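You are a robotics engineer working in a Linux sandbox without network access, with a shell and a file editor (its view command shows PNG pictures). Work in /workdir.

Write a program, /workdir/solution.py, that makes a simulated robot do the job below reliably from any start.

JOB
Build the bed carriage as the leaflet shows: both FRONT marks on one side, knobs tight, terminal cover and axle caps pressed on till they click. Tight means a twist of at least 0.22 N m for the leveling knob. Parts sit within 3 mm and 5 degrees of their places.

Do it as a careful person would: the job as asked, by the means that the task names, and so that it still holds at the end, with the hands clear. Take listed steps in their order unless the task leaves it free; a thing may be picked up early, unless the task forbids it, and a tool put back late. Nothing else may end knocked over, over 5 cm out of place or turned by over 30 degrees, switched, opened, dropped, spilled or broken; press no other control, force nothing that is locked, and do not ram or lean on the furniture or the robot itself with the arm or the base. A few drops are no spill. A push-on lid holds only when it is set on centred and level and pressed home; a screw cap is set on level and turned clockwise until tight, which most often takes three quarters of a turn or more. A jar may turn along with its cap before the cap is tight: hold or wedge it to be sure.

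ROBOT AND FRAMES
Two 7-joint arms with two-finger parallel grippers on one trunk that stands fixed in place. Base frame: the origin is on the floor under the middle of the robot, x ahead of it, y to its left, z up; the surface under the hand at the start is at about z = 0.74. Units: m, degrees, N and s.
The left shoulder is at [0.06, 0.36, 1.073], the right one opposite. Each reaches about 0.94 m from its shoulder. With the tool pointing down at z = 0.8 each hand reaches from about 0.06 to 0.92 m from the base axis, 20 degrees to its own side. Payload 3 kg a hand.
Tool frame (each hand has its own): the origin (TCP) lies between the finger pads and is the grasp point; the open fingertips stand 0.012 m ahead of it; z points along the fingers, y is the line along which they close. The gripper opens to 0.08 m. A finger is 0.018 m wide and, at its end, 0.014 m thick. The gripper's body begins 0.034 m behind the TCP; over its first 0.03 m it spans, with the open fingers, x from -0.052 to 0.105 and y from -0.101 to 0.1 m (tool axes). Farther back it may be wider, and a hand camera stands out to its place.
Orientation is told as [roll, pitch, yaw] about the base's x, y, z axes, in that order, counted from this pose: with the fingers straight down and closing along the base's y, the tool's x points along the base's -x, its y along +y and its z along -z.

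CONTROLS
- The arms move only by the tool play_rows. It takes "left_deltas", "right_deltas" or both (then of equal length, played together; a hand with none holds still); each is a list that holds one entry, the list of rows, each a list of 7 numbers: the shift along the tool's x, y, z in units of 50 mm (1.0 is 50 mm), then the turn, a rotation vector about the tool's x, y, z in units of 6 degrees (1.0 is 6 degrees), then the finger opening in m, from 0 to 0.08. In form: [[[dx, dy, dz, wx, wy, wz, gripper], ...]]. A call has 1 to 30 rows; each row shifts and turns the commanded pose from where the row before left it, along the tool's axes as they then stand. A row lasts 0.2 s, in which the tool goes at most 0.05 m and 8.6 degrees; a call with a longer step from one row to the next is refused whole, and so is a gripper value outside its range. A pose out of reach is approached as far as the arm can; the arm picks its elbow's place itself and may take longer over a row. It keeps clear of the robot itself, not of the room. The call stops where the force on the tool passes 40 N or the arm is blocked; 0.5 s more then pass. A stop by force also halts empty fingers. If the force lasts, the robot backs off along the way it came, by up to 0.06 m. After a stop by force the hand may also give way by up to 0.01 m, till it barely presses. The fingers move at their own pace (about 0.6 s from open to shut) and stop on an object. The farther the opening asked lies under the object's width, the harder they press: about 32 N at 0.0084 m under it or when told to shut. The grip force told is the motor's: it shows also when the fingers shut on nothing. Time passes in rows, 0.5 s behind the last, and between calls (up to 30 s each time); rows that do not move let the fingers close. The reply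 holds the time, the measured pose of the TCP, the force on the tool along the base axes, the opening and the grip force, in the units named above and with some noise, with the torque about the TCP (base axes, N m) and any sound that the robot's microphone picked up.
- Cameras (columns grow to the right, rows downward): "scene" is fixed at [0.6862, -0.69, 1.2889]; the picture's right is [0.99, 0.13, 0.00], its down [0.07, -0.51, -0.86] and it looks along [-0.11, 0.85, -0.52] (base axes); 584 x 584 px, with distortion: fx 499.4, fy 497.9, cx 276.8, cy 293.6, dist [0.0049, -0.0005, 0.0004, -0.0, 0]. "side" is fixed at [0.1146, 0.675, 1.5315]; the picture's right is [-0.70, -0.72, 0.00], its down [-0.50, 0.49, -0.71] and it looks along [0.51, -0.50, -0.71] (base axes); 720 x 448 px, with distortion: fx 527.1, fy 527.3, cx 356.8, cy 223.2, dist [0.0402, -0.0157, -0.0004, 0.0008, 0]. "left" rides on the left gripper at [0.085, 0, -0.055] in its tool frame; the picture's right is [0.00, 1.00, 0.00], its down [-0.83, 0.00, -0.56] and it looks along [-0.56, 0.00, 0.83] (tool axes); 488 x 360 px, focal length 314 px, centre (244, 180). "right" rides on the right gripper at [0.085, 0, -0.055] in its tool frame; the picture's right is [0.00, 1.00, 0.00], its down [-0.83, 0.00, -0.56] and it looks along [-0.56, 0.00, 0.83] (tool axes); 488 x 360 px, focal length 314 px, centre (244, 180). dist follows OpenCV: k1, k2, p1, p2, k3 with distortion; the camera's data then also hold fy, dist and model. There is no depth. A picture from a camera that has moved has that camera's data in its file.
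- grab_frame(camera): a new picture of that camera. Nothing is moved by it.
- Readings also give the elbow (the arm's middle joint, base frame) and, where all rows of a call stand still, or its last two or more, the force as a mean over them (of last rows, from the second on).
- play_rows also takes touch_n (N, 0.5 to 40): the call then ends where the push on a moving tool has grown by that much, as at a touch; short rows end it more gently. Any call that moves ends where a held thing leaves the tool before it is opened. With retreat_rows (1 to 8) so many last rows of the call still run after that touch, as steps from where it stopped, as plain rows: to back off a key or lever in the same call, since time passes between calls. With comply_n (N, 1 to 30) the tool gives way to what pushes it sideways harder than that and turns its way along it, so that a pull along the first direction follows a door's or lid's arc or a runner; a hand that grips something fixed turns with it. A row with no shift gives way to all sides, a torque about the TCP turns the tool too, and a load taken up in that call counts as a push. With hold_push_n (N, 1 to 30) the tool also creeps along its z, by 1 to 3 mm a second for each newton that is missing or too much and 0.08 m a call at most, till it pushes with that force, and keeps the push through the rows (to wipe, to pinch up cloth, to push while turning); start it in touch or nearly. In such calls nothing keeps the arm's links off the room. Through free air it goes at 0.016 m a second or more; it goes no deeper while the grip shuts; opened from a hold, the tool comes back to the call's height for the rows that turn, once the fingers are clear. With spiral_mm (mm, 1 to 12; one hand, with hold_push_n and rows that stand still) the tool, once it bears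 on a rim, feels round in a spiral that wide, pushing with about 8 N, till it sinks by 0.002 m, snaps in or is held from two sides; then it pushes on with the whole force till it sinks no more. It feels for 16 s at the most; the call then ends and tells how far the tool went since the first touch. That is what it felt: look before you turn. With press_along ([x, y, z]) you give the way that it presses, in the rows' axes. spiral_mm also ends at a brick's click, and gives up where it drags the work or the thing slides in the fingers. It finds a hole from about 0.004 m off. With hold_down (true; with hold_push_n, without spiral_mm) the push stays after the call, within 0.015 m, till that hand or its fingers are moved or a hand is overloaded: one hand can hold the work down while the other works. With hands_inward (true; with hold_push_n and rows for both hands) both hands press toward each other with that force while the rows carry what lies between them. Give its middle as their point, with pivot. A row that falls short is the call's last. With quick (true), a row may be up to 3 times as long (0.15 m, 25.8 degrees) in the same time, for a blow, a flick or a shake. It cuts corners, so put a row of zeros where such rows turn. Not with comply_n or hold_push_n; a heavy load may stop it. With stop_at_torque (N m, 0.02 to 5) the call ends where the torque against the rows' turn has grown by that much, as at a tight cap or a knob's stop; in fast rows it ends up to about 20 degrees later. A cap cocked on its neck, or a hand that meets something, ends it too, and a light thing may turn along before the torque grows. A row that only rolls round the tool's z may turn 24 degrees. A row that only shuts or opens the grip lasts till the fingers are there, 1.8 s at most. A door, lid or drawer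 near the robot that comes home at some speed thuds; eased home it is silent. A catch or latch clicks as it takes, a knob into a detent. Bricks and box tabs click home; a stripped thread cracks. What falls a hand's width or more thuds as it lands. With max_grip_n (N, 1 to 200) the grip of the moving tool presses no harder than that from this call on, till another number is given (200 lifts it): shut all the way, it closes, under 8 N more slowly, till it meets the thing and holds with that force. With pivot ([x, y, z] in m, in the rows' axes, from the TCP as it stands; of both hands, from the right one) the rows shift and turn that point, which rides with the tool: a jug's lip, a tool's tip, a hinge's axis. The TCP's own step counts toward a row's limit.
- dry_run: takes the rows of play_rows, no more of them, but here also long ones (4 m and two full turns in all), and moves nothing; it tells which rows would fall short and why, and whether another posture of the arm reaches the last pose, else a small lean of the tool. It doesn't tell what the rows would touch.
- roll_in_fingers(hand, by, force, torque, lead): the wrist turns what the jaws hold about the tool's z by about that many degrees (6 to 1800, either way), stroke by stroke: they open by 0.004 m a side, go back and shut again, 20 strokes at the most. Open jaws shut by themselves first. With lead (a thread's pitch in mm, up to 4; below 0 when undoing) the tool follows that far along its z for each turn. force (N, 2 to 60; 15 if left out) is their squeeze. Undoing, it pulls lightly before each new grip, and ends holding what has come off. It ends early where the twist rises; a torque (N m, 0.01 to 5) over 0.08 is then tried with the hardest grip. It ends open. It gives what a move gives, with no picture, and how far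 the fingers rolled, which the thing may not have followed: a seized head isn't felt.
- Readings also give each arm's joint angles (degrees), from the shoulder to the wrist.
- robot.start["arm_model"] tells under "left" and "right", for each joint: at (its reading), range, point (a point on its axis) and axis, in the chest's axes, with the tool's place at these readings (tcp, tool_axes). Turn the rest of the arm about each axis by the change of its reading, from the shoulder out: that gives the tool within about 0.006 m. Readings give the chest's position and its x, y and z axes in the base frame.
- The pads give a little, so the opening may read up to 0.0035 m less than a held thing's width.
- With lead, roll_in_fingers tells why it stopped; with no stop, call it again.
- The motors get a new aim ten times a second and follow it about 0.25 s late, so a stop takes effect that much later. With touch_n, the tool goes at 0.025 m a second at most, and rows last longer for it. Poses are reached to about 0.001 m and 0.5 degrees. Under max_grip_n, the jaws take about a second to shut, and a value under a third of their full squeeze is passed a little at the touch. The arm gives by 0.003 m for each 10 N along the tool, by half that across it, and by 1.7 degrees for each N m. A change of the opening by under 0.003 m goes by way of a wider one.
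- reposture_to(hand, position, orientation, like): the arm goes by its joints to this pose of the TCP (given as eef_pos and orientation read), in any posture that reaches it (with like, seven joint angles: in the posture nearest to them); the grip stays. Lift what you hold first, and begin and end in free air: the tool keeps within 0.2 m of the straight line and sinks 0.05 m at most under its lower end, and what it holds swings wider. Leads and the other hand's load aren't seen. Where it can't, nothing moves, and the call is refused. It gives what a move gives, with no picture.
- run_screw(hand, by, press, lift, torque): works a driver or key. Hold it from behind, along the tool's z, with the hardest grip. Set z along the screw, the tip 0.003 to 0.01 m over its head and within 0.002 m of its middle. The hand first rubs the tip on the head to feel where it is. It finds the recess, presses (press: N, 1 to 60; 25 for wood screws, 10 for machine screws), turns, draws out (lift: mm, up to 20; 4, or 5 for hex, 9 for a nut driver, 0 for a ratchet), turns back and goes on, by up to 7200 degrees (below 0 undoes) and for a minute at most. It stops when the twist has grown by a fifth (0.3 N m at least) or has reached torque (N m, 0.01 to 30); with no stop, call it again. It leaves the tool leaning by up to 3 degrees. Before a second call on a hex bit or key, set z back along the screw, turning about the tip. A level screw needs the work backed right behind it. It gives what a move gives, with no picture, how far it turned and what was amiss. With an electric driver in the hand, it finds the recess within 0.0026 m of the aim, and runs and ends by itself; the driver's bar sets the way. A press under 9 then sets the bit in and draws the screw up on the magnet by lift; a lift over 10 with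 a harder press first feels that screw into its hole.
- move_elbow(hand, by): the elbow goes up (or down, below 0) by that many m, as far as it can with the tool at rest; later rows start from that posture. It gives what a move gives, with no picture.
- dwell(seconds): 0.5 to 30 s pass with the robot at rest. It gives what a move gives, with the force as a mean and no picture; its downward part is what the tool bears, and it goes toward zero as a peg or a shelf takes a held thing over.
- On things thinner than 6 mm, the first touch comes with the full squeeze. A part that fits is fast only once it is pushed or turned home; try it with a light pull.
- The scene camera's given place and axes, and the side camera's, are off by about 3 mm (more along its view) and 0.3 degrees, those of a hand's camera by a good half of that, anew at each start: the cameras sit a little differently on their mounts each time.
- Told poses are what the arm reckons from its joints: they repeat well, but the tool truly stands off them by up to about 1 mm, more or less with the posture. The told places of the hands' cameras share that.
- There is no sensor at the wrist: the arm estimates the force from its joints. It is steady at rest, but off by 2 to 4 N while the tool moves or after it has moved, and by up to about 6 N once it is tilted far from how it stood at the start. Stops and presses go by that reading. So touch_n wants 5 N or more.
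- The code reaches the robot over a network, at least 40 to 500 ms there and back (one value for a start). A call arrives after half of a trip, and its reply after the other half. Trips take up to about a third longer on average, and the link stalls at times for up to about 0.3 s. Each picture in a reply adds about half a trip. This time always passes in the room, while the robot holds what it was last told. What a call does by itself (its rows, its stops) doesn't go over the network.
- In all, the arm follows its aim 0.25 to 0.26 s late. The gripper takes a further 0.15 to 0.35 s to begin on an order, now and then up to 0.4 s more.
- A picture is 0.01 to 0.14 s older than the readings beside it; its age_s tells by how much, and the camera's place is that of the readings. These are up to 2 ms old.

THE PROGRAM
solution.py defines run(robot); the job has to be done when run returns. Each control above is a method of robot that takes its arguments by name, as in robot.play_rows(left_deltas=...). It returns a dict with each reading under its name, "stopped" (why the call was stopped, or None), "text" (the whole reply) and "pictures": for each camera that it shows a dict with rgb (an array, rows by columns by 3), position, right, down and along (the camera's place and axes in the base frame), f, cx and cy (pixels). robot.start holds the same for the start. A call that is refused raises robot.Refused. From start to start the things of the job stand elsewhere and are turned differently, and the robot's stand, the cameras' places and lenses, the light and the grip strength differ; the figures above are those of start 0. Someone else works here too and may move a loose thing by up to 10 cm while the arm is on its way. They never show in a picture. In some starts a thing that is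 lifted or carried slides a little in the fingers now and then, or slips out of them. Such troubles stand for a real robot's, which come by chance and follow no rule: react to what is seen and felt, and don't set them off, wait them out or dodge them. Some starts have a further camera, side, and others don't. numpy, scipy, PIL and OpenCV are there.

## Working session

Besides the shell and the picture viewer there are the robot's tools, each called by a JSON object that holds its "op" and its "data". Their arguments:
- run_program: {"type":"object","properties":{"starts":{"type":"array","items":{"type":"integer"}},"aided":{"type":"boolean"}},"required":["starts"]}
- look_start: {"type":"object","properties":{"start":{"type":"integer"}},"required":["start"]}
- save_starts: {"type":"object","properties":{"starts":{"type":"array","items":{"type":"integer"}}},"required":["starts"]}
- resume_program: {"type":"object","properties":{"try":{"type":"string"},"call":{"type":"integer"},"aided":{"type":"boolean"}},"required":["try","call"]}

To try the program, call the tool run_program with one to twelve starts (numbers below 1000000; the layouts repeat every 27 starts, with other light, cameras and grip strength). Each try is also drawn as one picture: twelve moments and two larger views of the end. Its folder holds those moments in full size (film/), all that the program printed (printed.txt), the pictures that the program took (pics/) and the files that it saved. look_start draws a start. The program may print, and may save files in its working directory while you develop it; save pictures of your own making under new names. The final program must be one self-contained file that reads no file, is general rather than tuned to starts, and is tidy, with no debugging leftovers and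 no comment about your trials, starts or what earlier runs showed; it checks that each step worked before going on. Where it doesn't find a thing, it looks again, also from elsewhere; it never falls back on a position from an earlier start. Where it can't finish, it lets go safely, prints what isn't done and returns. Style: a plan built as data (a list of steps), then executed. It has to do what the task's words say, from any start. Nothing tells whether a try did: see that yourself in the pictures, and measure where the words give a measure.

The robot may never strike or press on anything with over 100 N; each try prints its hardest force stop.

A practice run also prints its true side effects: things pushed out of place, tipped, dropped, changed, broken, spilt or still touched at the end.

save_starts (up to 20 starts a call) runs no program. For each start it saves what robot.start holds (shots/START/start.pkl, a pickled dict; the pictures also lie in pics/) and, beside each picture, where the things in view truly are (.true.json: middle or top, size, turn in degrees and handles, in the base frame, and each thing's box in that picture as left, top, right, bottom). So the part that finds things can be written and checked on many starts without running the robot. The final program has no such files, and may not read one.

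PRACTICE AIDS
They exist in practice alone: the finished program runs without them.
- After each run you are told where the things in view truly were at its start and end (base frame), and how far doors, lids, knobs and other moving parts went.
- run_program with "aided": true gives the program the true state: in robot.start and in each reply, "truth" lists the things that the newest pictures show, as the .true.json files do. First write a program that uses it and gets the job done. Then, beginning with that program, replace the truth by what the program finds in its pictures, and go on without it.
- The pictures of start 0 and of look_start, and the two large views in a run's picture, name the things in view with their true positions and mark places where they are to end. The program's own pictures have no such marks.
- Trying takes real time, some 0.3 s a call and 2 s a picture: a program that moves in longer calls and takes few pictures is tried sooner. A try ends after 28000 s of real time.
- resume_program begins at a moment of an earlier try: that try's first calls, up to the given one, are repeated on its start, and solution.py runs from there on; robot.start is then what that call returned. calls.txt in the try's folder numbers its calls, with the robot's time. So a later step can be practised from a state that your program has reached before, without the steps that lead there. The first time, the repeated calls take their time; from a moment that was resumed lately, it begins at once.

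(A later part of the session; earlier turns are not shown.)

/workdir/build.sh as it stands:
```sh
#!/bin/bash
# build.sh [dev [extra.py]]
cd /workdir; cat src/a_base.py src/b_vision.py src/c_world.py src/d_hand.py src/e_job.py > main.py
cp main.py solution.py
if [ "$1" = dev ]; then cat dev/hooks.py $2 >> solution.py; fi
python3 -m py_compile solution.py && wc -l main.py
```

```bash
cd /workdir && cat src/e_job.py dev/hooks.py
```

```text
# ---------------------------------------------------------------- the job

class Builder:
    def __init__(self, robot):
        self.robot = robot
        self.hands = [Hand(robot, 'left'), Hand(robot, 'right')]
        self.hand = self.hands[0]
        self.bench = None

    # ---- getting about

    def use(self, hand):
        """Makes this the working hand; the other goes to its rest."""
        for other in self.hands:
            if other is not hand and np.linalg.norm(other.aim.at - other.rest.at) > 0.01:
                self.travel(other, other.rest, 0.08)
        self.hand = hand
        return hand

    def travel(self, hand, goal, gap=None):
        """Goes up, across and down to a pose; where the straight way is not free, by a point nearer the robot."""
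        height = CRUISE + (0.02 if hand.load and hand.load.kind is PLATE else 0)
        start, end = (pose.at_height(max(pose.at[2], height)) for pose in (hand.aim, goal))
        obstacles = self.bench.leaflet if self.bench else np.zeros((0, 3))
        boxes = gripper_boxes(0, 0.08)
        if hand.load and hand.load.kind is PLATE:
            boxes = np.vstack([boxes, [[(-0.095, -0.001, -0.03), (0.095, 0.08, 0.03)]]])
        routes = [[start, end]]
        for back in (0.05, 0.1, 0.16, 0.22):
            via = (start.at + end.at) / 2 - (back, 0, 0)
            routes.append([start, Pose(via, start.axes), Pose(via, end.axes), end])
        route = next((route for route in routes if all(
            hand.stretch(pose) < STRETCH + 3 * MM and room_around(pose, boxes, obstacles) > 5 * MM
            for pose in hand.path(route))), routes[-1])
        hand.move(hand.rows(route[:1]) + hand.rows(route[1:], gap) + hand.rows([goal], pace=0.025))

    def look_from(self, hand, eye, lean=10):
        """A picture with the hand's camera at this point, or as near to it as the arm gets."""
        axes = tool_axes(0, lean)
        pose = Pose(eye - axes @ CAMERA.at, axes)
        while hand.stretch(pose) > STRETCH - 0.01:
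            pose = pose.shifted((hand.shoulder - pose.at) * (0.01, 0.01, 0))
        self.travel(self.use(hand), pose, 0.08)
        return hand.look()

    # ---- finding things

    def find_bench(self):
        views = [View(picture, opening=0.08 if name in ('left', 'right') else None)
                 for name, picture in self.robot.start['pictures'].items()]
        bed = spot_bed(views)
        for hand, x in product(self.hands, (0.4, 0.55)):
            bed = bed or spot_bed([self.look_from(hand, [x, 0.12 * hand.sign, TABLE + 0.42])])
        if bed is None:
            raise Setback('the bed was not found')
        self.bench = bench = Bench(bed)
        views = self.sweep()
        bed, share = fit_bed(views[1:-1], bed, (8, 8, 0, 0, 0, 4))
        if share < 0.5:
            raise Setback('the edges of the bed were not made out')
        bench.bed = lettered_side(views, bed, (0, 90, 180, 270),
                                  np.vstack([patch(-63, -57, y, y + 18, 0, 1) for y in (22, -40)]))
        bench.leaflet = find_leaflet(views, bench.bed.at[0] + 0.09)
        bench.stand = find_stand(views, bench.bed.at)
        self.take_stock(views)
        bench.ground = np.vstack([bench.bed(NEST)] + [thing.points() for thing in bench.loose if thing.clear]
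                                 + ([bench.stand(STAND)] if bench.stand else []))

    def sweep(self, back=0.17):
        """Pictures of the whole work area, in their order from left to right."""
        views = []
        for hand in sorted(self.hands, key=lambda hand: hand is not self.hand):
            views += [self.look_from(hand, self.bench.bed.at + (-back, y, 0.36))
                      for y in ((0.12, 0.27, 0.42) if hand.sign > 0 else (-0.03, -0.18, -0.33))]
        return sorted(views, key=lambda view: -view.eye.at[1])

    def take_stock(self, views):
        bench = self.bench
        bench.loose = []
        if not any(step.kind is PLATE for step in bench.fitted):
            plate = find_plate(views, bench.bed.at)
            bench.loose += [Thing(PLATE, plate)] if plate else []
        for view in views:
            bench.notice(view)

    def locate_bed(self, view):
        """The bed's pose as this hand sees it from close by, which takes out the arm's own small errors."""
        view.opening, opening = 0, view.opening
        plate = next((step for step in self.bench.fitted if step.kind is PLATE), None)
        if plate:
            pose, share = fit_plate([view], self.bench.seat(plate), (2, 2, 0.5, 0, 0, 0.2), (9, 4, 2))
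            pose = pose * Pose(-MM * np.array(plate.seat))
        else:
            pose, share = fit_bed([view], self.bench.bed, (2, 2, 0.5, 0, 0, 0.2), (9, 4, 2))
        view.opening = opening
        return pose if share > 0.35 and apart(pose.at, self.bench.bed.at) < 5 * MM else self.bench.bed

    def is_seated(self, step, view):
        kind, seat = step.kind, self.bench.seat(step)
        if kind is PLATE:
            pose, share = fit_plate([view], seat, (3, 3, 2, 1, 1, 1), (9, 4, 2))
        else:
            pose, share = fit([(view, view.field(kind))], outline_of(kind), seat, (3, 3, 0, 0, 0, 0))
        return share > 0.45 and np.linalg.norm(pose.at - seat.at) < 4.5 * MM

    # ---- handling

    def pick(self, transfer, place):
        """Looks at the thing from just above, takes it, and returns the transfer as it then stands."""
        bench, kind = self.bench, transfer.thing.kind
        for _ in range(4):
            hand, thing = self.use(transfer.hand), transfer.thing
            self.travel(hand, transfer.start.at_height(CRUISE + (0.03 if kind is PLATE else 0)), transfer.opening)
            view, expected = hand.look(), thing.pose.at
            seen = [other for other in bench.notice(view) if other.kind is kind and other.clear and other in bench.loose]
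            if kind is PLATE:
                thing.pose, share = fit_plate([view], thing.pose, (4, 4, 2, 1, 1, 2))
                seen = [thing] if share > 0.55 else []
            thing = min(seen, key=lambda other: apart(other.pose.at, expected), default=None)
            transfer = thing and plan_transfer(bench, self.hands, [thing], place, hand)
            if not transfer:
                raise Setback(f'the {kind.name} can no longer be taken where it was seen')
            if transfer.hand is hand and apart(thing.pose.at, expected) < 0.02:
                break
        else:
            raise Setback(f'the {kind.name} was seen elsewhere each time')
        self.travel(hand, transfer.start.shifted((0.045 if kind is PLATE else 0.03) * UP), transfer.opening)
        if hand.feel([transfer.start], 8, 0.005) and hand.pose.at[2] > transfer.start.at[2] + 1.5 * MM:
            raise Setback(f'the hand met something on its way to the {kind.name}')
        hand.set_fingers(0, kind.squeeze)
        if not -4 * MM < hand.opening - transfer.grip.width < 1.5 * MM:
            raise Setback(f'the fingers did not shut on the {kind.name}')
        bench.loose.remove(thing)
        held = hand.pose.inverse() * thing.pose
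        hand.load = Thing(kind, held.shifted([0, -held.at[1], 0]))
        return transfer

    def measure_load(self, hand, view):
        """Where the held part now is, from its outline between the fingers."""
        kind, expected = hand.load.kind, hand.pose * hand.load.pose
        if kind is PLATE:
            pose, share = fit_plate([view], expected, (5, 1.5, 1.5, 1, 1.5, 1.5), (14, 8, 4, 2))
        else:
            view.opening, opening = None, view.opening
            pose, share = fit([(view, view.field(kind))], outline_of(kind), expected, (3, 3, 0, 0, 0, 0), (9, 4, 2))
            view.opening = opening
        if share > 0.4:
            hand.load.pose = hand.pose.inverse() * pose
        return hand.pose * hand.load.pose

    def put_on(self, step, transfer):
        """Takes the held part over its seat, lines the two up, and feels it home."""
        hand, kind = transfer.hand, step.kind
        over = kind.entry + 9 * MM
        self.travel(hand, transfer.end.shifted(over * UP))
        for spiral in (4, 6, 6):
            view = hand.look()
            seat, part = self.bench.seat(step, self.locate_bed(view)), self.measure_load(hand, view)
            if kind.symmetry:
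                seat = max((seat.turned(yaw) for yaw in range(0, 360, kind.symmetry)),
                           key=lambda pose: pose.axes[:, 0] @ part.axes[:, 0])
            goal = Pose(seat.at, seat.axes if kind is PLATE else part.axes) * hand.load.pose.inverse()
            if kind is not PLATE:
                goal = Pose(goal.at, hand.aim.axes)
            hand.heard_click = False
            hand.feel([goal.shifted((over - 3 * MM) * UP), goal.shifted(-1 * MM * UP)], 5, 2.5 * MM)
            if not hand.heard_click and (kind.clicks or hand.pose.at[2] > goal.at[2] + 1.5 * MM):
                hand.press(10, spiral_mm=spiral)
            if hand.heard_click or hand.pose.at[2] < goal.at[2] + min(kind.entry / 2, 4 * MM):
                return hand.pose * hand.load.pose
            hand.move(hand.rows([goal.shifted(over * UP)], pace=0.01))
        raise Setback(f'the {kind.name} did not go on')

    def set_down(self, hand, end):
        """Lowers the held part until it stands, at about this pose of the tool, and lets go."""
        self.travel(hand, end.shifted(0.015 * UP))
        hand.feel([end.shifted(-3 * MM * UP)], 6, 2.5 * MM)
        kind, pose = hand.load.kind, hand.pose * hand.load.pose
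        hand.set_fingers(hand.opening + 9 * MM)
        self.bench.loose.append(Thing(kind, pose, distance=1))

    def tighten(self, step, knob):
        """Runs a knob down its stud stroke by stroke, until the wrist feels it tight."""
        knob = knob.at_height(self.bench.seat(step).at[2] - THREAD)
        obstacles = self.bench.obstacles()
        plans = [(hand, *plan_strokes(hand, knob, obstacles)) for hand in self.hands]
        hand, start, sweep = max(plans, key=lambda plan: min(plan[2], 60) + (plan[0] is self.hand))
        if sweep < 20:
            raise Setback('no hand has room to turn the knob')
        wide, upright = KNOB.size[0] + 10 * MM, start.axes[2, 2] < -0.999
        axis = np.array([0, 0, 1.0]) if upright else -UP @ start.axes

        def rolls(degrees, gap, rate):
            count = int(np.ceil(abs(degrees) / rate))
            return [[0, 0, 0, *axis * degrees / count / 6, gap]] * count

        def strokes(count, sweep, rate, torque):
            hand.move(hand.rows([start], wide))
            rows = [[0] * 7] + rolls(sweep, 0, rate) + [[0] * 6 + [wide]] + rolls(-sweep, wide, 24 if upright else 16)
            stopped = hand.play(rows * min(count, max(1, 30 // len(rows))), stop_at_torque=torque, max_grip_n=32,
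                                **({} if upright else {'quick': True}))
            if stopped:
                hand.set_fingers(wide)
            return stopped, sweep * min(count, max(1, 30 // len(rows)))

        if hand is self.hand and upright and hand.aim.axes[2, 2] < -0.999:
            hand.move(hand.rows([hand.aim.at_height(start.at[2])], wide))
        else:
            self.travel(self.use(hand), start, wide)
        turned = 0
        while turned < 3300:
            stopped, by = strokes(9, sweep, 24 if upright else 16, 0.25)
            turned += by
            if stopped and strokes(1, min(sweep, 45), 3, 0.34)[0]:
                return
        raise Setback('the knob did not get tight')

    # ---- the steps

    def arrange(self, step):
        """A transfer of some part to its seat; where there is none, things are first moved to make one."""
        bench, seat = self.bench, self.bench.seat(step)
        for round_ in range(4):
            things = [thing for thing in bench.parts(step.kind) if thing.clear]
            transfer = plan_transfer(bench, self.hands, things, seat, self.hand)
            if transfer:
                return transfer
            if any(self.relay(thing, seat) for thing in things):
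                continue
            if round_ % 2 == 0 or not any(self.relay(plate) for plate in bench.parts(PLATE)):
                self.take_stock(self.sweep(0.17 - 0.02 * round_))
        raise Setback(f'no {step.kind.name} was found that can be taken')

    def relay(self, thing, seat=None):
        """Moves a thing to a free place, from which it can be taken to the seat if one is given."""
        bench = self.bench
        for place in bench.free_places(thing, thing.pose.at if seat is None else (thing.pose.at + seat.at) / 2 - (0.15, 0, 0)):
            if seat is None and apart(place.at, thing.pose.at) < 0.04:
                continue
            transfer = plan_transfer(bench, self.hands, [thing], place, self.hand)
            if transfer is None:
                continue
            thing.pose, before = place, thing.pose
            onward = seat is None or plan_transfer(bench, self.hands, [thing], seat)
            thing.pose = before
            if onward:
                transfer = self.pick(transfer, place)
                self.set_down(transfer.hand, transfer.end)
                return True
        return False

    def fit_part(self, step):
        bench = self.bench
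        transfer = self.pick(self.arrange(step), bench.seat(step))
        hand = transfer.hand
        pose = self.put_on(step, transfer)
        hand.set_fingers(transfer.grip.width + 8 * MM)
        if step.tighten:
            self.tighten(step, pose)
        self.travel(self.hand, self.hand.aim.at_height(CRUISE + 0.02))
        if not self.is_seated(step, self.hand.look()):
            raise Setback(f'the {step.kind.name} is not seen in its place')
        bench.fitted[step] = Thing(step.kind, bench.seat(step).shifted(-THREAD * step.tighten * UP))

    def recover(self):
        """Gets the working hand empty and clear."""
        hand = self.hand
        hand.aim = hand.pose
        if hand.load:
            self.travel(hand, hand.aim.at_height(CRUISE + 0.02))
            thing = Thing(hand.load.kind, hand.pose * hand.load.pose)
            for place in self.bench.free_places(thing, self.bench.bed.at - (0.15, 0, 0)):
                end = Pose(place.at, thing.pose.axes) * hand.load.pose.inverse()
                if hand.reaches(end):
                    self.set_down(hand, end)
                    break
        hand.set_fingers(min(hand.opening + 8 * MM, 0.08))
        self.travel(hand, hand.aim.at_height(CRUISE + 0.02))

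    def carry_out(self, step):
        for _ in range(4):
            try:
                self.fit_part(step)
                return
            except Setback as setback:
                print(f'{step}: {setback}')
                self.recover()
                self.take_stock(self.sweep())
        raise Setback(f'{step} failed each time')

    def withdraw(self):
        for hand in sorted(self.hands, key=lambda hand: hand is not self.hand):
            self.travel(hand, hand.rest, 0.08)


def run(robot):
    builder, todo = Builder(robot), list(PLAN)
    try:
        builder.find_bench()
        while todo:
            builder.carry_out(todo[0])
            print(f'done: {todo.pop(0)}')
    except (Setback, robot.Refused) as setback:
        print(f'stopped, because {setback}; not done: ' + '; '.join(map(str, todo)))
    builder.withdraw()

# ================= development hooks (not part of the final program)
import pickle as _pk, time as _time, traceback as _tb
np.set_printoptions(precision=1, suppress=True, linewidth=220)
_S = {'t': 0, 'n': 0, 'truth': {}, 'call': 0}
def _log(*a): print(f"[{_S['t']:.0f} c{_S['call']}]", *a)
def _truth(kind, at):
    T = [t for t in _S.get('last', []) if t['name'] == kind.name]
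    if not T: return None
    return min(T, key=lambda t: np.linalg.norm(np.array(t['centre']) - at))
def _err(kind, pose):
    c = pose([0, 0, 0.0145 if kind is PLATE else kind.size[2] / 2]); t = _truth(kind, c)
    return '' if t is None else f"err {(c - t['centre']) * 1e3} tilt {t['tilt']} yaw {t['yaw']} foot {t['foot_top_z'][0]}"
class _Robot:
    def __init__(s, r): s.r, s.start, s.Refused = r, r.start, r.Refused
    def __getattr__(s, n):
        f = getattr(s.r, n)
        def g(**k):
            r = f(**k); _S['call'] += 1; _S['t'] = r.get('t', _S['t'])
            if n == 'grab_frame':
                _S['last'] = r.get('truth', []); _S['reply'] = r
                for t in _S['last']:
                    if not any(u['name'] == t['name'] and np.linalg.norm(np.array(u['centre']) - t['centre']) < .004 for u in _S['truth'].values()):
                        _S['truth'][len(_S['truth'])] = t
                        if _S['call'] > 16 and t['foot_top_z'][0] < .752 or t['tilt'] > 15: _log('   TRUTH new', t['name'], t['centre'], 'tilt', t['tilt'])
            elif n == 'play_rows':
                h = 'left' if 'left_deltas' in k else 'right'
                x = [l for l in r['text'].split('\n') if not l.startswith(('t:', 'left_', 'right_', 'chest', 'left joints', 'right joints', 'stops so'))]
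                x = [l.replace("the force on the tool changed by as much as was asked; the commanded pose now lies on the row's line, as far along as the tool got", 'TOUCH').replace('the commanded pose is now the measured one', 'SYNC').replace('stopped in ', '').replace(f' ({h} hand)', '').replace(f'the {h} tool went since the first touch', 'went').replace('it sank and bears again, or is held from two sides', 'SANK') for l in x]
                o = {a: b for a, b in k.items() if a in ('touch_n', 'hold_push_n', 'stop_at_torque')}
                if x or o: _log('    ', h[0], len(k[h + '_deltas'][0]), o, np.array(r[h + '_eef_pos']) * 1e3, r[h + '_orientation'], 'F', r[h + '_ft_force'], 'o', r[h + '_opening'], x or '')
            return r
        return g
def _wrap(cls, name, after=None, before=None):
    f = getattr(cls, name)
    def g(*a, **k):
        b = before and before(*a, **k); r = f(*a, **k)
        if after: after(r, b, *a, **k)
        return r
    setattr(cls, name, g)
def _yaw(p): return round(float(np.degrees(np.arctan2(p.axes[1, 0], p.axes[0, 0]))), 2)
def _looked(v, b, h):
    ld = h.load and (h.load.kind.name, h.load.pose.at, h.load.pose.axes)
    _pk.dump(dict(pictures=_S['reply']['pictures'], truth=_S['last'], mount=h.mount, gain=h.gain, opening=h.opening, pose=(h.pose.at, h.pose.axes), load=ld), open(f"v{_S['call']:03d}.pkl", 'wb'))
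_wrap(Hand, 'look', _looked)
def _moved(r, b, h, rows):
    e = (h.pose.at - h.aim.at) * 1e3; a = np.degrees(Rotation.from_matrix(h.pose.axes.T @ h.aim.axes).magnitude())
    if np.linalg.norm(e) > 1.6 or a > 1: _log('   OFF AIM', h.side, e, round(a, 1), h.aim.at * 1e3, h.angles(h.aim), round(h.stretch(h.aim), 3))
_wrap(Hand, 'move', _moved)
def _stock(r, b, s, v):
    _log('stock', ' | '.join(f"{k.name.split()[1]} " + ' '.join(f"({t.pose.at[0]*1e3:.0f},{t.pose.at[1]*1e3:.0f}{'' if t.clear else '?'})" for t in s.bench.parts(k)) for k in (PLATE,) + SMALL_KINDS))
_wrap(Builder, 'take_stock', _stock)
def _bench(r, b, s):
    B = s.bench; F = B.leaflet[B.leaflet[:, 2] < .745]
    _log('bed', B.bed.at * 1e3, _yaw(B.bed), 'stand', B.stand and ((B.stand.at - B.bed.at) * 1e3, _yaw(B.stand)), 'leaflet', len(F) and ((F[0] - B.bed.at) * 1e3, (F[-1] - B.bed.at) * 1e3), 'mounts', [h.mount * 1e3 for h in s.hands])
_wrap(Builder, 'find_bench', _bench)
def _picked(t, b, s, t0, place):
    h = t.hand
    _log('  picked', t.thing.kind.name, h.side, f'lean {t.grip.lean} shift {t.grip.shift*1e3:.0f} tip {t.grip.tip*1e3:.0f} yaw {h.angles(t.start)[2]:.0f}>{h.angles(t.end)[2]:.0f} cost {t.cost:.1f}', t.thing.pose.at * 1e3, _err(t.thing.kind, t.thing.pose), 'o', h.opening)
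_wrap(Builder, 'pick', _picked)
_fit0 = fit
def fit(*a, **k):
    r = _fit0(*a, **k); _S['share'] = round(float(r[1]), 2); _S['fit'] = r[0]; return r
_wrap(Builder, 'locate_bed', lambda r, b, s, v: _log('  bed local', (r.at - s.bench.bed.at) * 1e3, _yaw(r), _S['share']))
_wrap(Builder, 'measure_load', lambda r, b, s, h, v: _log('  load moved', (r.at - b.at) * 1e3, np.degrees(Rotation.from_matrix(r.axes @ b.axes.T).as_rotvec()), _S['share'], _err(h.load.kind, r)), lambda s, h, v: h.pose * h.load.pose)
_wrap(Builder, 'is_seated', lambda r, b, s, step, v: _log('  seated', r, (_S['fit'].at - s.bench.seat(step).at) * 1e3, _S['share'], _err(step.kind, s.bench.seat(step))))
_wrap(Builder, 'put_on', lambda r, b, s, step, t: _log('  on at', (r.at - s.bench.seat(step).at) * 1e3, 'click', t.hand.heard_click))
_run0 = run
def run(robot):
    t0 = _time.time()
    try: _run0(_Robot(robot))
    except Exception: _tb.print_exc(file=__import__('sys').stdout)
    _log('wall', round(_time.time() - t0))
```

```bash
cd /workdir && ./build.sh dev
```

```text
1101 main.py
```

{"op": "run_program", "data": {"starts": [0,1,2], "aided": true}}

```text
start 0: the program ran to its end; ended at 628 s after 364 calls; force stops 0; side effects: none; picture: runs/011_start0/film.png
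truly, at the start (base frame, m): silicone spacer middle [0.753, 0.239, 0.749], turned 87.0 degrees; silicone spacer middle [0.646, 0.54, 0.749], turned 80.0 degrees; silicone spacer middle [0.797, 0.241, 0.749], turned -135.0 degrees; silicone spacer middle [0.629, 0.594, 0.749], turned 165.0 degrees; carriage plate middle [0.679, 0.487, 0.767], turned 43.0 degrees; guide wheel middle [0.794, 0.039, 0.745], turned -63.0 degrees; guide wheel middle [0.689, -0.263, 0.745], turned 87.0 degrees; guide wheel middle [0.511, 0.08, 0.745], turned 117.0 degrees; terminal cover middle [0.678, 0.271, 0.747], turned 21.0 degrees; leveling knob middle [0.542, -0.084, 0.747], turned -101.0 degrees; leveling knob middle [0.527, -0.191, 0.747], turned -110.0 degrees; leveling knob middle [0.653, -0.035, 0.747], turned 169.0 degrees; leveling knob middle [0.605, -0.154, 0.747], turned -169.0 degrees; axle cap middle [0.605, -0.064, 0.747], turned -61.0 degrees; axle cap middle [0.702, -0.058, 0.747], turned -74.0 degrees; axle cap middle [0.789, -0.177, 0.747], turned -118.0 degrees
truly, at the end (base frame, m): silicone spacer middle [0.722, 0.178, 0.762], turned 31.0 degrees; silicone spacer middle [0.599, 0.042, 0.762], turned 35.0 degrees; silicone spacer middle [0.797, 0.241, 0.749], turned -135.0 degrees; silicone spacer middle [0.722, 0.042, 0.762], turned 150.0 degrees; carriage plate middle [0.664, 0.536, 0.754], turned -90.0 degrees; guide wheel middle [0.794, 0.039, 0.745], turned -63.0 degrees; guide wheel middle [0.689, -0.263, 0.745], turned 87.0 degrees; guide wheel middle [0.511, 0.08, 0.745], turned 117.0 degrees; terminal cover middle [0.73, 0.11, 0.76], turned 90.0 degrees; leveling knob middle [0.542, -0.084, 0.747], turned -101.0 degrees; leveling knob middle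 [0.527, -0.191, 0.747], turned -110.0 degrees; leveling knob middle [0.653, -0.035, 0.747], turned 169.0 degrees; leveling knob middle [0.605, -0.154, 0.747], turned -169.0 degrees; axle cap middle [0.605, -0.064, 0.747], turned -61.0 degrees; axle cap middle [0.702, -0.058, 0.747], turned -74.0 degrees; axle cap middle [0.789, -0.177, 0.747], turned -118.0 degrees
spacer  | knob (540,-82) (653,-33) (525,-189) (604,-152) | wheel (510,82) (792,43) (687,-260) | cap (604,-62) (700,-56) (788,-174)
[466 c267] stock plate (664,537) | cover  | spacer  | knob (540,-82) (652,-33) (525,-189) (603,-152) | wheel (510,81) (791,42) (687,-261) | cap (604,-62) (701,-56) (787,-174)
[480 c274]    OFF AIM right [-1.6  0.5  1.1] 0.1 [ 449.3 -479.8 1000.5] [0. 0. 0.] 0.346
[488 c280] stock plate (664,537) | cover  | spacer  | knob (540,-82) (652,-33) (603,-152) | wheel (792,42) (687,-261) | cap (604,-62) (701,-56) (788,-174)
silicone spacer at (-62, 68): no silicone spacer was found that can be taken
[510 c295] stock plate (664,537) | cover  | spacer  | knob (541,-82) (653,-33) (525,-189) (604,-152) | wheel (509,81) (791,42) (687,-261) | cap (604,-62) (701,-56) (788,-174)
[524 c302]    OFF AIM right [-0.7  0.6  1.6] 0.4 [ 449.7 -479.7 1000.7] [0. 0. 0.] 0.347
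[531 c308] stock plate (664,537) | cover  | spacer  | knob (540,-82) (653,-33) (525,-189) (604,-152) | wheel (510,82) (792,43) (687,-260) | cap (604,-62) (701,-56) (788,-174)
[550 c316]    OFF AIM right [ 1.1 -1.  -0.8] 0.3 [ 583.2   81.1 1043.7] [ 0. 10.  0.] 0.652
[556 c321] stock plate (665,537) | cover  | spacer  | knob (541,-83) (653,-33) (525,-189) (604,-152) | wheel (510,82) (792,42) (687,-260) | cap (604,-62) (701,-56) (788,-174)
[568 c328]    OFF AIM right [-1.2  0.1  1.3] 0.3 [ 449.5 -480.  1000.6] [0. 0. 0.] 0.347
[576 c334] stock plate (664,537) | cover  | spacer  | knob (540,-82) (652,-33) (525,-189) (603,-152) | wheel (510,82) (791,42) (687,-260) | cap (604,-62) (700,-56) (788,-174)
[595 c342]    OFF AIM right [ 1.2 -0.3 -1. ] 0.7 [ 623.2   81.4 1043.6] [ 0. 10.  0.] 0.683
[600 c347] stock plate (664,538) | cover  | spacer  | knob (541,-82) (652,-33) (603,-152) | wheel (792,42) (688,-261) | cap (604,-62) (701,-56) (788,-174)
silicone spacer at (-62, 68): no silicone spacer was found that can be taken
[623 c362] stock plate (665,538) | cover  | spacer  | knob (541,-82) (653,-32) (525,-189) (604,-152) | wheel (510,82) (791,42) (687,-261) | cap (604,-62) (701,-56) (787,-174)
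stopped, because silicone spacer at (-62, 68) failed each time; not done: silicone spacer at (-62, 68); carriage plate at (0, 0); leveling knob at (62, 68); leveling knob at (62, -68); leveling knob at (-62, -68); leveling knob at (-62, 68); guide wheel at (27, 20); guide wheel at (0, -20); guide wheel at (-27, 20); axle cap at (27, 20); axle cap at (0, -20); axle cap at (-27, 20)
[628 c364] wall 856

start 1: the program ran to its end; ended at 531 s after 267 calls; force stops 0; side effects: none; picture: runs/011_start1/film.png
truly, at the start (base frame, m): silicone spacer middle [0.628, 0.064, 0.749], turned -39.0 degrees; silicone spacer middle [0.493, 0.041, 0.749], turned -113.0 degrees; silicone spacer middle [0.43, -0.146, 0.749], turned -87.0 degrees; silicone spacer middle [0.5, 0.317, 0.749], turned 169.0 degrees; carriage plate middle [0.579, 0.235, 0.77], turned 44.0 degrees; guide wheel middle [0.623, -0.408, 0.745], turned -27.0 degrees; guide wheel middle [0.484, -0.068, 0.745], turned 140.0 degrees; guide wheel middle [0.542, -0.475, 0.745], turned -120.0 degrees; terminal cover middle [0.455, -0.019, 0.747], turned -24.0 degrees; leveling knob middle [0.467, -0.194, 0.747], turned -106.0 degrees; leveling knob middle [0.469, -0.362, 0.747], turned -118.0 degrees; leveling knob middle [0.544, -0.265, 0.747], turned -73.0 degrees; leveling knob middle [0.553, -0.363, 0.747], turned -118.0 degrees; axle cap middle [0.62, -0.31, 0.747], turned -59.0 degrees; axle cap middle [0.636, -0.228, 0.747], turned -74.0 degrees; axle cap middle [0.736, -0.369, 0.747], turned -74.0 degrees
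truly, at the end (base frame, m): silicone spacer middle [0.672, -0.158, 0.762], turned -84.0 degrees; silicone spacer middle [0.548, -0.159, 0.762], turned -113.0 degrees; silicone spacer middle [0.672, -0.022, 0.762], turned -86.0 degrees; silicone spacer middle [0.548, -0.022, 0.762], turned 156.0 degrees; carriage plate middle [0.61, -0.091, 0.785], turned -90.0 degrees; guide wheel middle [0.623, -0.408, 0.745], turned -27.0 degrees; guide wheel middle [0.484, -0.068, 0.745], turned 140.0 degrees; guide wheel middle [0.542, -0.475, 0.745], turned -120.0 degrees; terminal cover middle [0.679, -0.09, 0.76], turned -89.0 degrees; leveling knob middle [0.548, -0.158, 0.783], turned -139.0 degrees; leveling knob middle [0.477, -0.459, 0.747], turned 124.0 degrees; leveling knob middle [0.672, -0.158, 0.783], turned -124.0 degrees; leveling knob middle [0.672, -0.022, 0.783], turned -113.0 degrees; axle cap middle [0.62, -0.31, 0.747], turned -59.0 degrees; axle cap middle [0.636, -0.228, 0.747], turned -74.0 degrees; axle cap middle [0.736, -0.369, 0.747], turned -74.0 degrees
-0.1, 0.5] o 0.0461 
[428 c183]      l 26 {'stop_at_torque': 0.25} [ 548.1 -159.5  790.6] [0.2, 0.1, 58.8] F [1.3, 0.2, -1.7] o 0.0461 
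[435 c185]      l 26 {'stop_at_torque': 0.25} [ 548.  -159.5  790.2] [0.0, 0.2, 58.4] F [0.6, -1.2, -0.3] o 0.0457 
[438 c187]      l 26 {'stop_at_torque': 0.25} [ 548.  -159.2  790.4] [0.0, 0.2, 53.2] F [4.0, -1.5, -1.5] o 0.0353 ['row 3: the torque grew by the amount asked; SYNC']
[442 c190]      l 19 {'stop_at_torque': 0.34} [ 547.9 -159.   790.7] [0.0, 0.2, 49.4] F [-0.6, -0.4, 1.0] o 0.0349 ['row 5: the torque grew by the amount asked; SYNC']
[445 c193]   seated False [1.1 0.  0. ] 0.44 err [-0.8 -0.8  5. ] tilt 0 yaw -139.0 foot 0.776
leveling knob at (-62, -68): the leveling knob is not seen in its place
[458 c207]    OFF AIM right [ 1.7 -0.3 -0.2] 0.3 [ 514.  -420.9 1044. ] [ 0. 10.  0.] 0.449
[458 c208] stock plate  | cover  | spacer  | knob (469,-362) | wheel (484,-69) (541,-475) (622,-408) | cap (620,-311) (636,-229) (736,-369)
[465 c212]      r 6 {'touch_n': 8} [ 469.7 -361.9  755.3] [0.0, -0.2, 0.3] F [0.6, -0.9, 0.9] o 0.045 
[466 c213]   picked leveling knob right lean 0 shift 0 tip 3 yaw -0>15 cost 0.3 [ 468.2 -361.8  740. ] err [-0.8  0.2  0. ] tilt 0 yaw -118.0 foot 0.74 o 0.0353
[468 c214]      r 8 {} [ 525.6 -215.3  834.7] [-0.1, 0.2, 11.1] F [0.9, 0.6, 0.2] o 0.0 ['row 7: the held thing left the tool; SYNC']
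leveling knob at (-62, -68): the leveling knob left the fingers
[471 c216]    OFF AIM right [-0.6 -1.7  0.3] 0.2 [ 525.4 -216.   855.1] [-0.1  0.2 11.1] 0.4
[472 c218]    TRUTH new leveling knob [0.477, -0.459, 0.747] tilt 180
[484 c229] stock plate  | cover  | spacer  | knob (476,-459) | wheel (482,-69) (541,-476) (622,-408) | cap (620,-311) (636,-228) (736,-369)
leveling knob at (-62, -68): the leveling knob can no longer be taken where it was seen
[506 c247] stock plate  | cover  | spacer  | knob (476,-459) | wheel (483,-69) (541,-475) (621,-408) | cap (620,-310) (636,-228) (736,-369)
leveling knob at (-62, -68): the leveling knob can no longer be taken where it was seen
[527 c265] stock plate  | cover  | spacer  | knob (476,-460) | wheel (483,-68) (540,-475) (621,-408) | cap (620,-311) (636,-229) (736,-369)
stopped, because leveling knob at (-62, -68) failed each time; not done: leveling knob at (-62, -68); leveling knob at (-62, 68); guide wheel at (27, 20); guide wheel at (0, -20); guide wheel at (-27, 20); axle cap at (27, 20); axle cap at (0, -20); axle cap at (-27, 20)
[530 c267] wall 970

start 2: the program ran to its end; ended at 630 s after 271 calls; force stops 0; side effects: none; picture: runs/011_start2/film.png
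truly, at the start (base frame, m): silicone spacer middle [0.511, 0.036, 0.749], turned 136.0 degrees; silicone spacer middle [0.825, 0.124, 0.749], turned -143.0 degrees; silicone spacer middle [0.552, 0.216, 0.749], turned 0.0 degrees; silicone spacer middle [0.583, 0.173, 0.749], turned -20.0 degrees; carriage plate middle [0.676, 0.372, 0.764], turned 113.0 degrees; guide wheel middle [0.558, -0.205, 0.745], turned -41.0 degrees; guide wheel middle [0.537, -0.019, 0.745], turned -139.0 degrees; guide wheel middle [0.784, -0.175, 0.745], turned -81.0 degrees; terminal cover middle [0.52, 0.099, 0.747], turned -108.0 degrees; leveling knob middle [0.504, -0.178, 0.747], turned -90.0 degrees; leveling knob middle [0.659, -0.261, 0.747], turned -86.0 degrees; leveling knob middle [0.512, -0.097, 0.747], turned -116.0 degrees; leveling knob middle [0.648, -0.199, 0.747], turned -121.0 degrees; axle cap middle [0.818, -0.066, 0.747], turned -63.0 degrees; axle cap middle [0.74, -0.168, 0.747], turned 107.0 degrees; axle cap middle [0.689, -0.328, 0.747], turned -112.0 degrees
truly, at the end (base frame, m): silicone spacer middle [0.722, -0.058, 0.762], turned 139.0 degrees; silicone spacer middle [0.599, 0.078, 0.762], turned -161.0 degrees; silicone spacer middle [0.722, 0.078, 0.762], turned -3.0 degrees; silicone spacer middle [0.598, -0.058, 0.762], turned -4.0 degrees; carriage plate middle [0.66, 0.01, 0.785], turned -90.0 degrees; guide wheel middle [0.558, -0.205, 0.745], turned -41.0 degrees; guide wheel middle [0.537, -0.019, 0.745], turned -139.0 degrees; guide wheel middle [0.784, -0.175, 0.745], turned -81.0 degrees; terminal cover middle [0.729, 0.01, 0.76], turned -90.0 degrees; leveling knob middle [0.722, 0.078, 0.783], turned -107.0 degrees; leveling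 knob middle [0.659, -0.261, 0.747], turned -86.0 degrees; leveling knob middle [0.511, -0.112, 0.747], turned 50.0 degrees; leveling knob middle [0.513, 0.046, 0.747], turned -109.0 degrees; axle cap middle [0.818, -0.066, 0.747], turned -63.0 degrees; axle cap middle [0.74, -0.168, 0.747], turned 107.0 degrees; axle cap middle [0.689, -0.328, 0.747], turned -112.0 degrees
83,-176) | cap (818,-67) (741,-168) (689,-328)
[530 c236]      l 6 {'touch_n': 8} [509.7  47.7 755.1] [0.0, -0.2, -30.0] F [1.1, -0.2, -0.1] o 0.0449 
[532 c237]   picked leveling knob left lean 0 shift 0 tip 3 yaw -30>-30 cost 0.3 [509.4  48.  740. ] err [-0.6  1.   0. ] tilt 0 yaw -108.0 foot 0.74 o 0.035
[534 c239]   bed local [0. 0. 0.] 0.06 0.22
[534 c239]   load moved [0.5 0.2 0. ] [0. 0. 0.] 0.65 err [-0.2  0.9 -0.4] tilt 1 yaw -108.0 foot 0.796
[537 c240]      l 8 {'touch_n': 5} [720.3  77.7 804.9] [0.0, -0.2, -30.0] F [1.4, -0.7, 0.0] o 0.035 ['row 5: TOUCH']
[554 c241]      l 3 {'hold_push_n': 10} [721.6  78.2 804.3] [0.1, -0.4, -29.5] F [2.3, 2.8, 8.5] o 0.035 ['went: [0.0009, 0.0005, -0.0006]']
[556 c242]    OFF AIM left [-2.1 -1.2 -3. ] 0.8 [721.   78.1 811. ] [  0.    0.  -29.9] 0.633
[556 c243]   bed local [0. 0. 0.] 0.06 0.22
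[556 c243]   load moved [ 2.2 -0.6 -0. ] [ 0.  0. -0.] 0.6 err [ 1.2 -0.3 -1. ] tilt 1 yaw -109.0 foot 0.794
[558 c244]      l 8 {'touch_n': 5} [717.3  77.5 804.3] [0.0, 0.5, -30.6] F [0.5, 0.7, -0.7] o 0.035 ['row 5: TOUCH']
[576 c245]      l 3 {'hold_push_n': 10} [719.   71.3 804.2] [0.1, 0.0, -30.5] F [3.8, 0.5, 7.5] o 0.035 ['went: [0.0013, -0.0061, -0.0001]']
[577 c246]    OFF AIM left [-2.8 -0.8 -4.6] 0.5 [718.9  78.6 811. ] [  0.    0.  -29.9] 0.631
[577 c247]   bed local [0. 0. 0.] 0.06 0.22
[577 c247]   load moved [-0.2  0.2  0. ] [-0.  0.  0.] 0.58 err [ 1.3 -0.1 -1.6] tilt 0 yaw -109.0 foot 0.792
[579 c248]      l 8 {'touch_n': 5} [716.8  78.  804.1] [-0.3, 0.3, -30.0] F [1.5, -1.0, 0.5] o 0.035 ['row 4: TOUCH']
[596 c249]      l 3 {'hold_push_n': 10} [723.1  80.1 804.3] [0.1, 0.2, -29.7] F [-0.4, 3.4, 9.3] o 0.0348 ['went: [0.0061, 0.002, 0.0]']
[598 c250]    OFF AIM left [-1.3 -2.1 -3.5] 0.4 [719.1  78.4 811. ] [  0.    0.  -29.9] 0.631
leveling knob at (62, 68): the leveling knob did not go on
[604 c253]      l 8 {'touch_n': 6} [512.3  45.9 754.4] [-0.3, 0.1, -30.0] F [0.5, 0.1, 0.9] o 0.035 ['row 8: TOUCH']
[625 c269] stock plate  | cover  | spacer  | knob (511,-111) (513,46) (661,-261?) | wheel (536,-19) (558,-205) (783,-175) | cap (818,-67) (741,-168) (689,-328)
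stopped, because leveling knob at (62, 68) failed each time; not done: leveling knob at (62, 68); leveling knob at (62, -68); leveling knob at (-62, -68); leveling knob at (-62, 68); guide wheel at (27, 20); guide wheel at (0, -20); guide wheel at (-27, 20); axle cap at (27, 20); axle cap at (0, -20); axle cap at (-27, 20)
[630 c271] wall 1183
```

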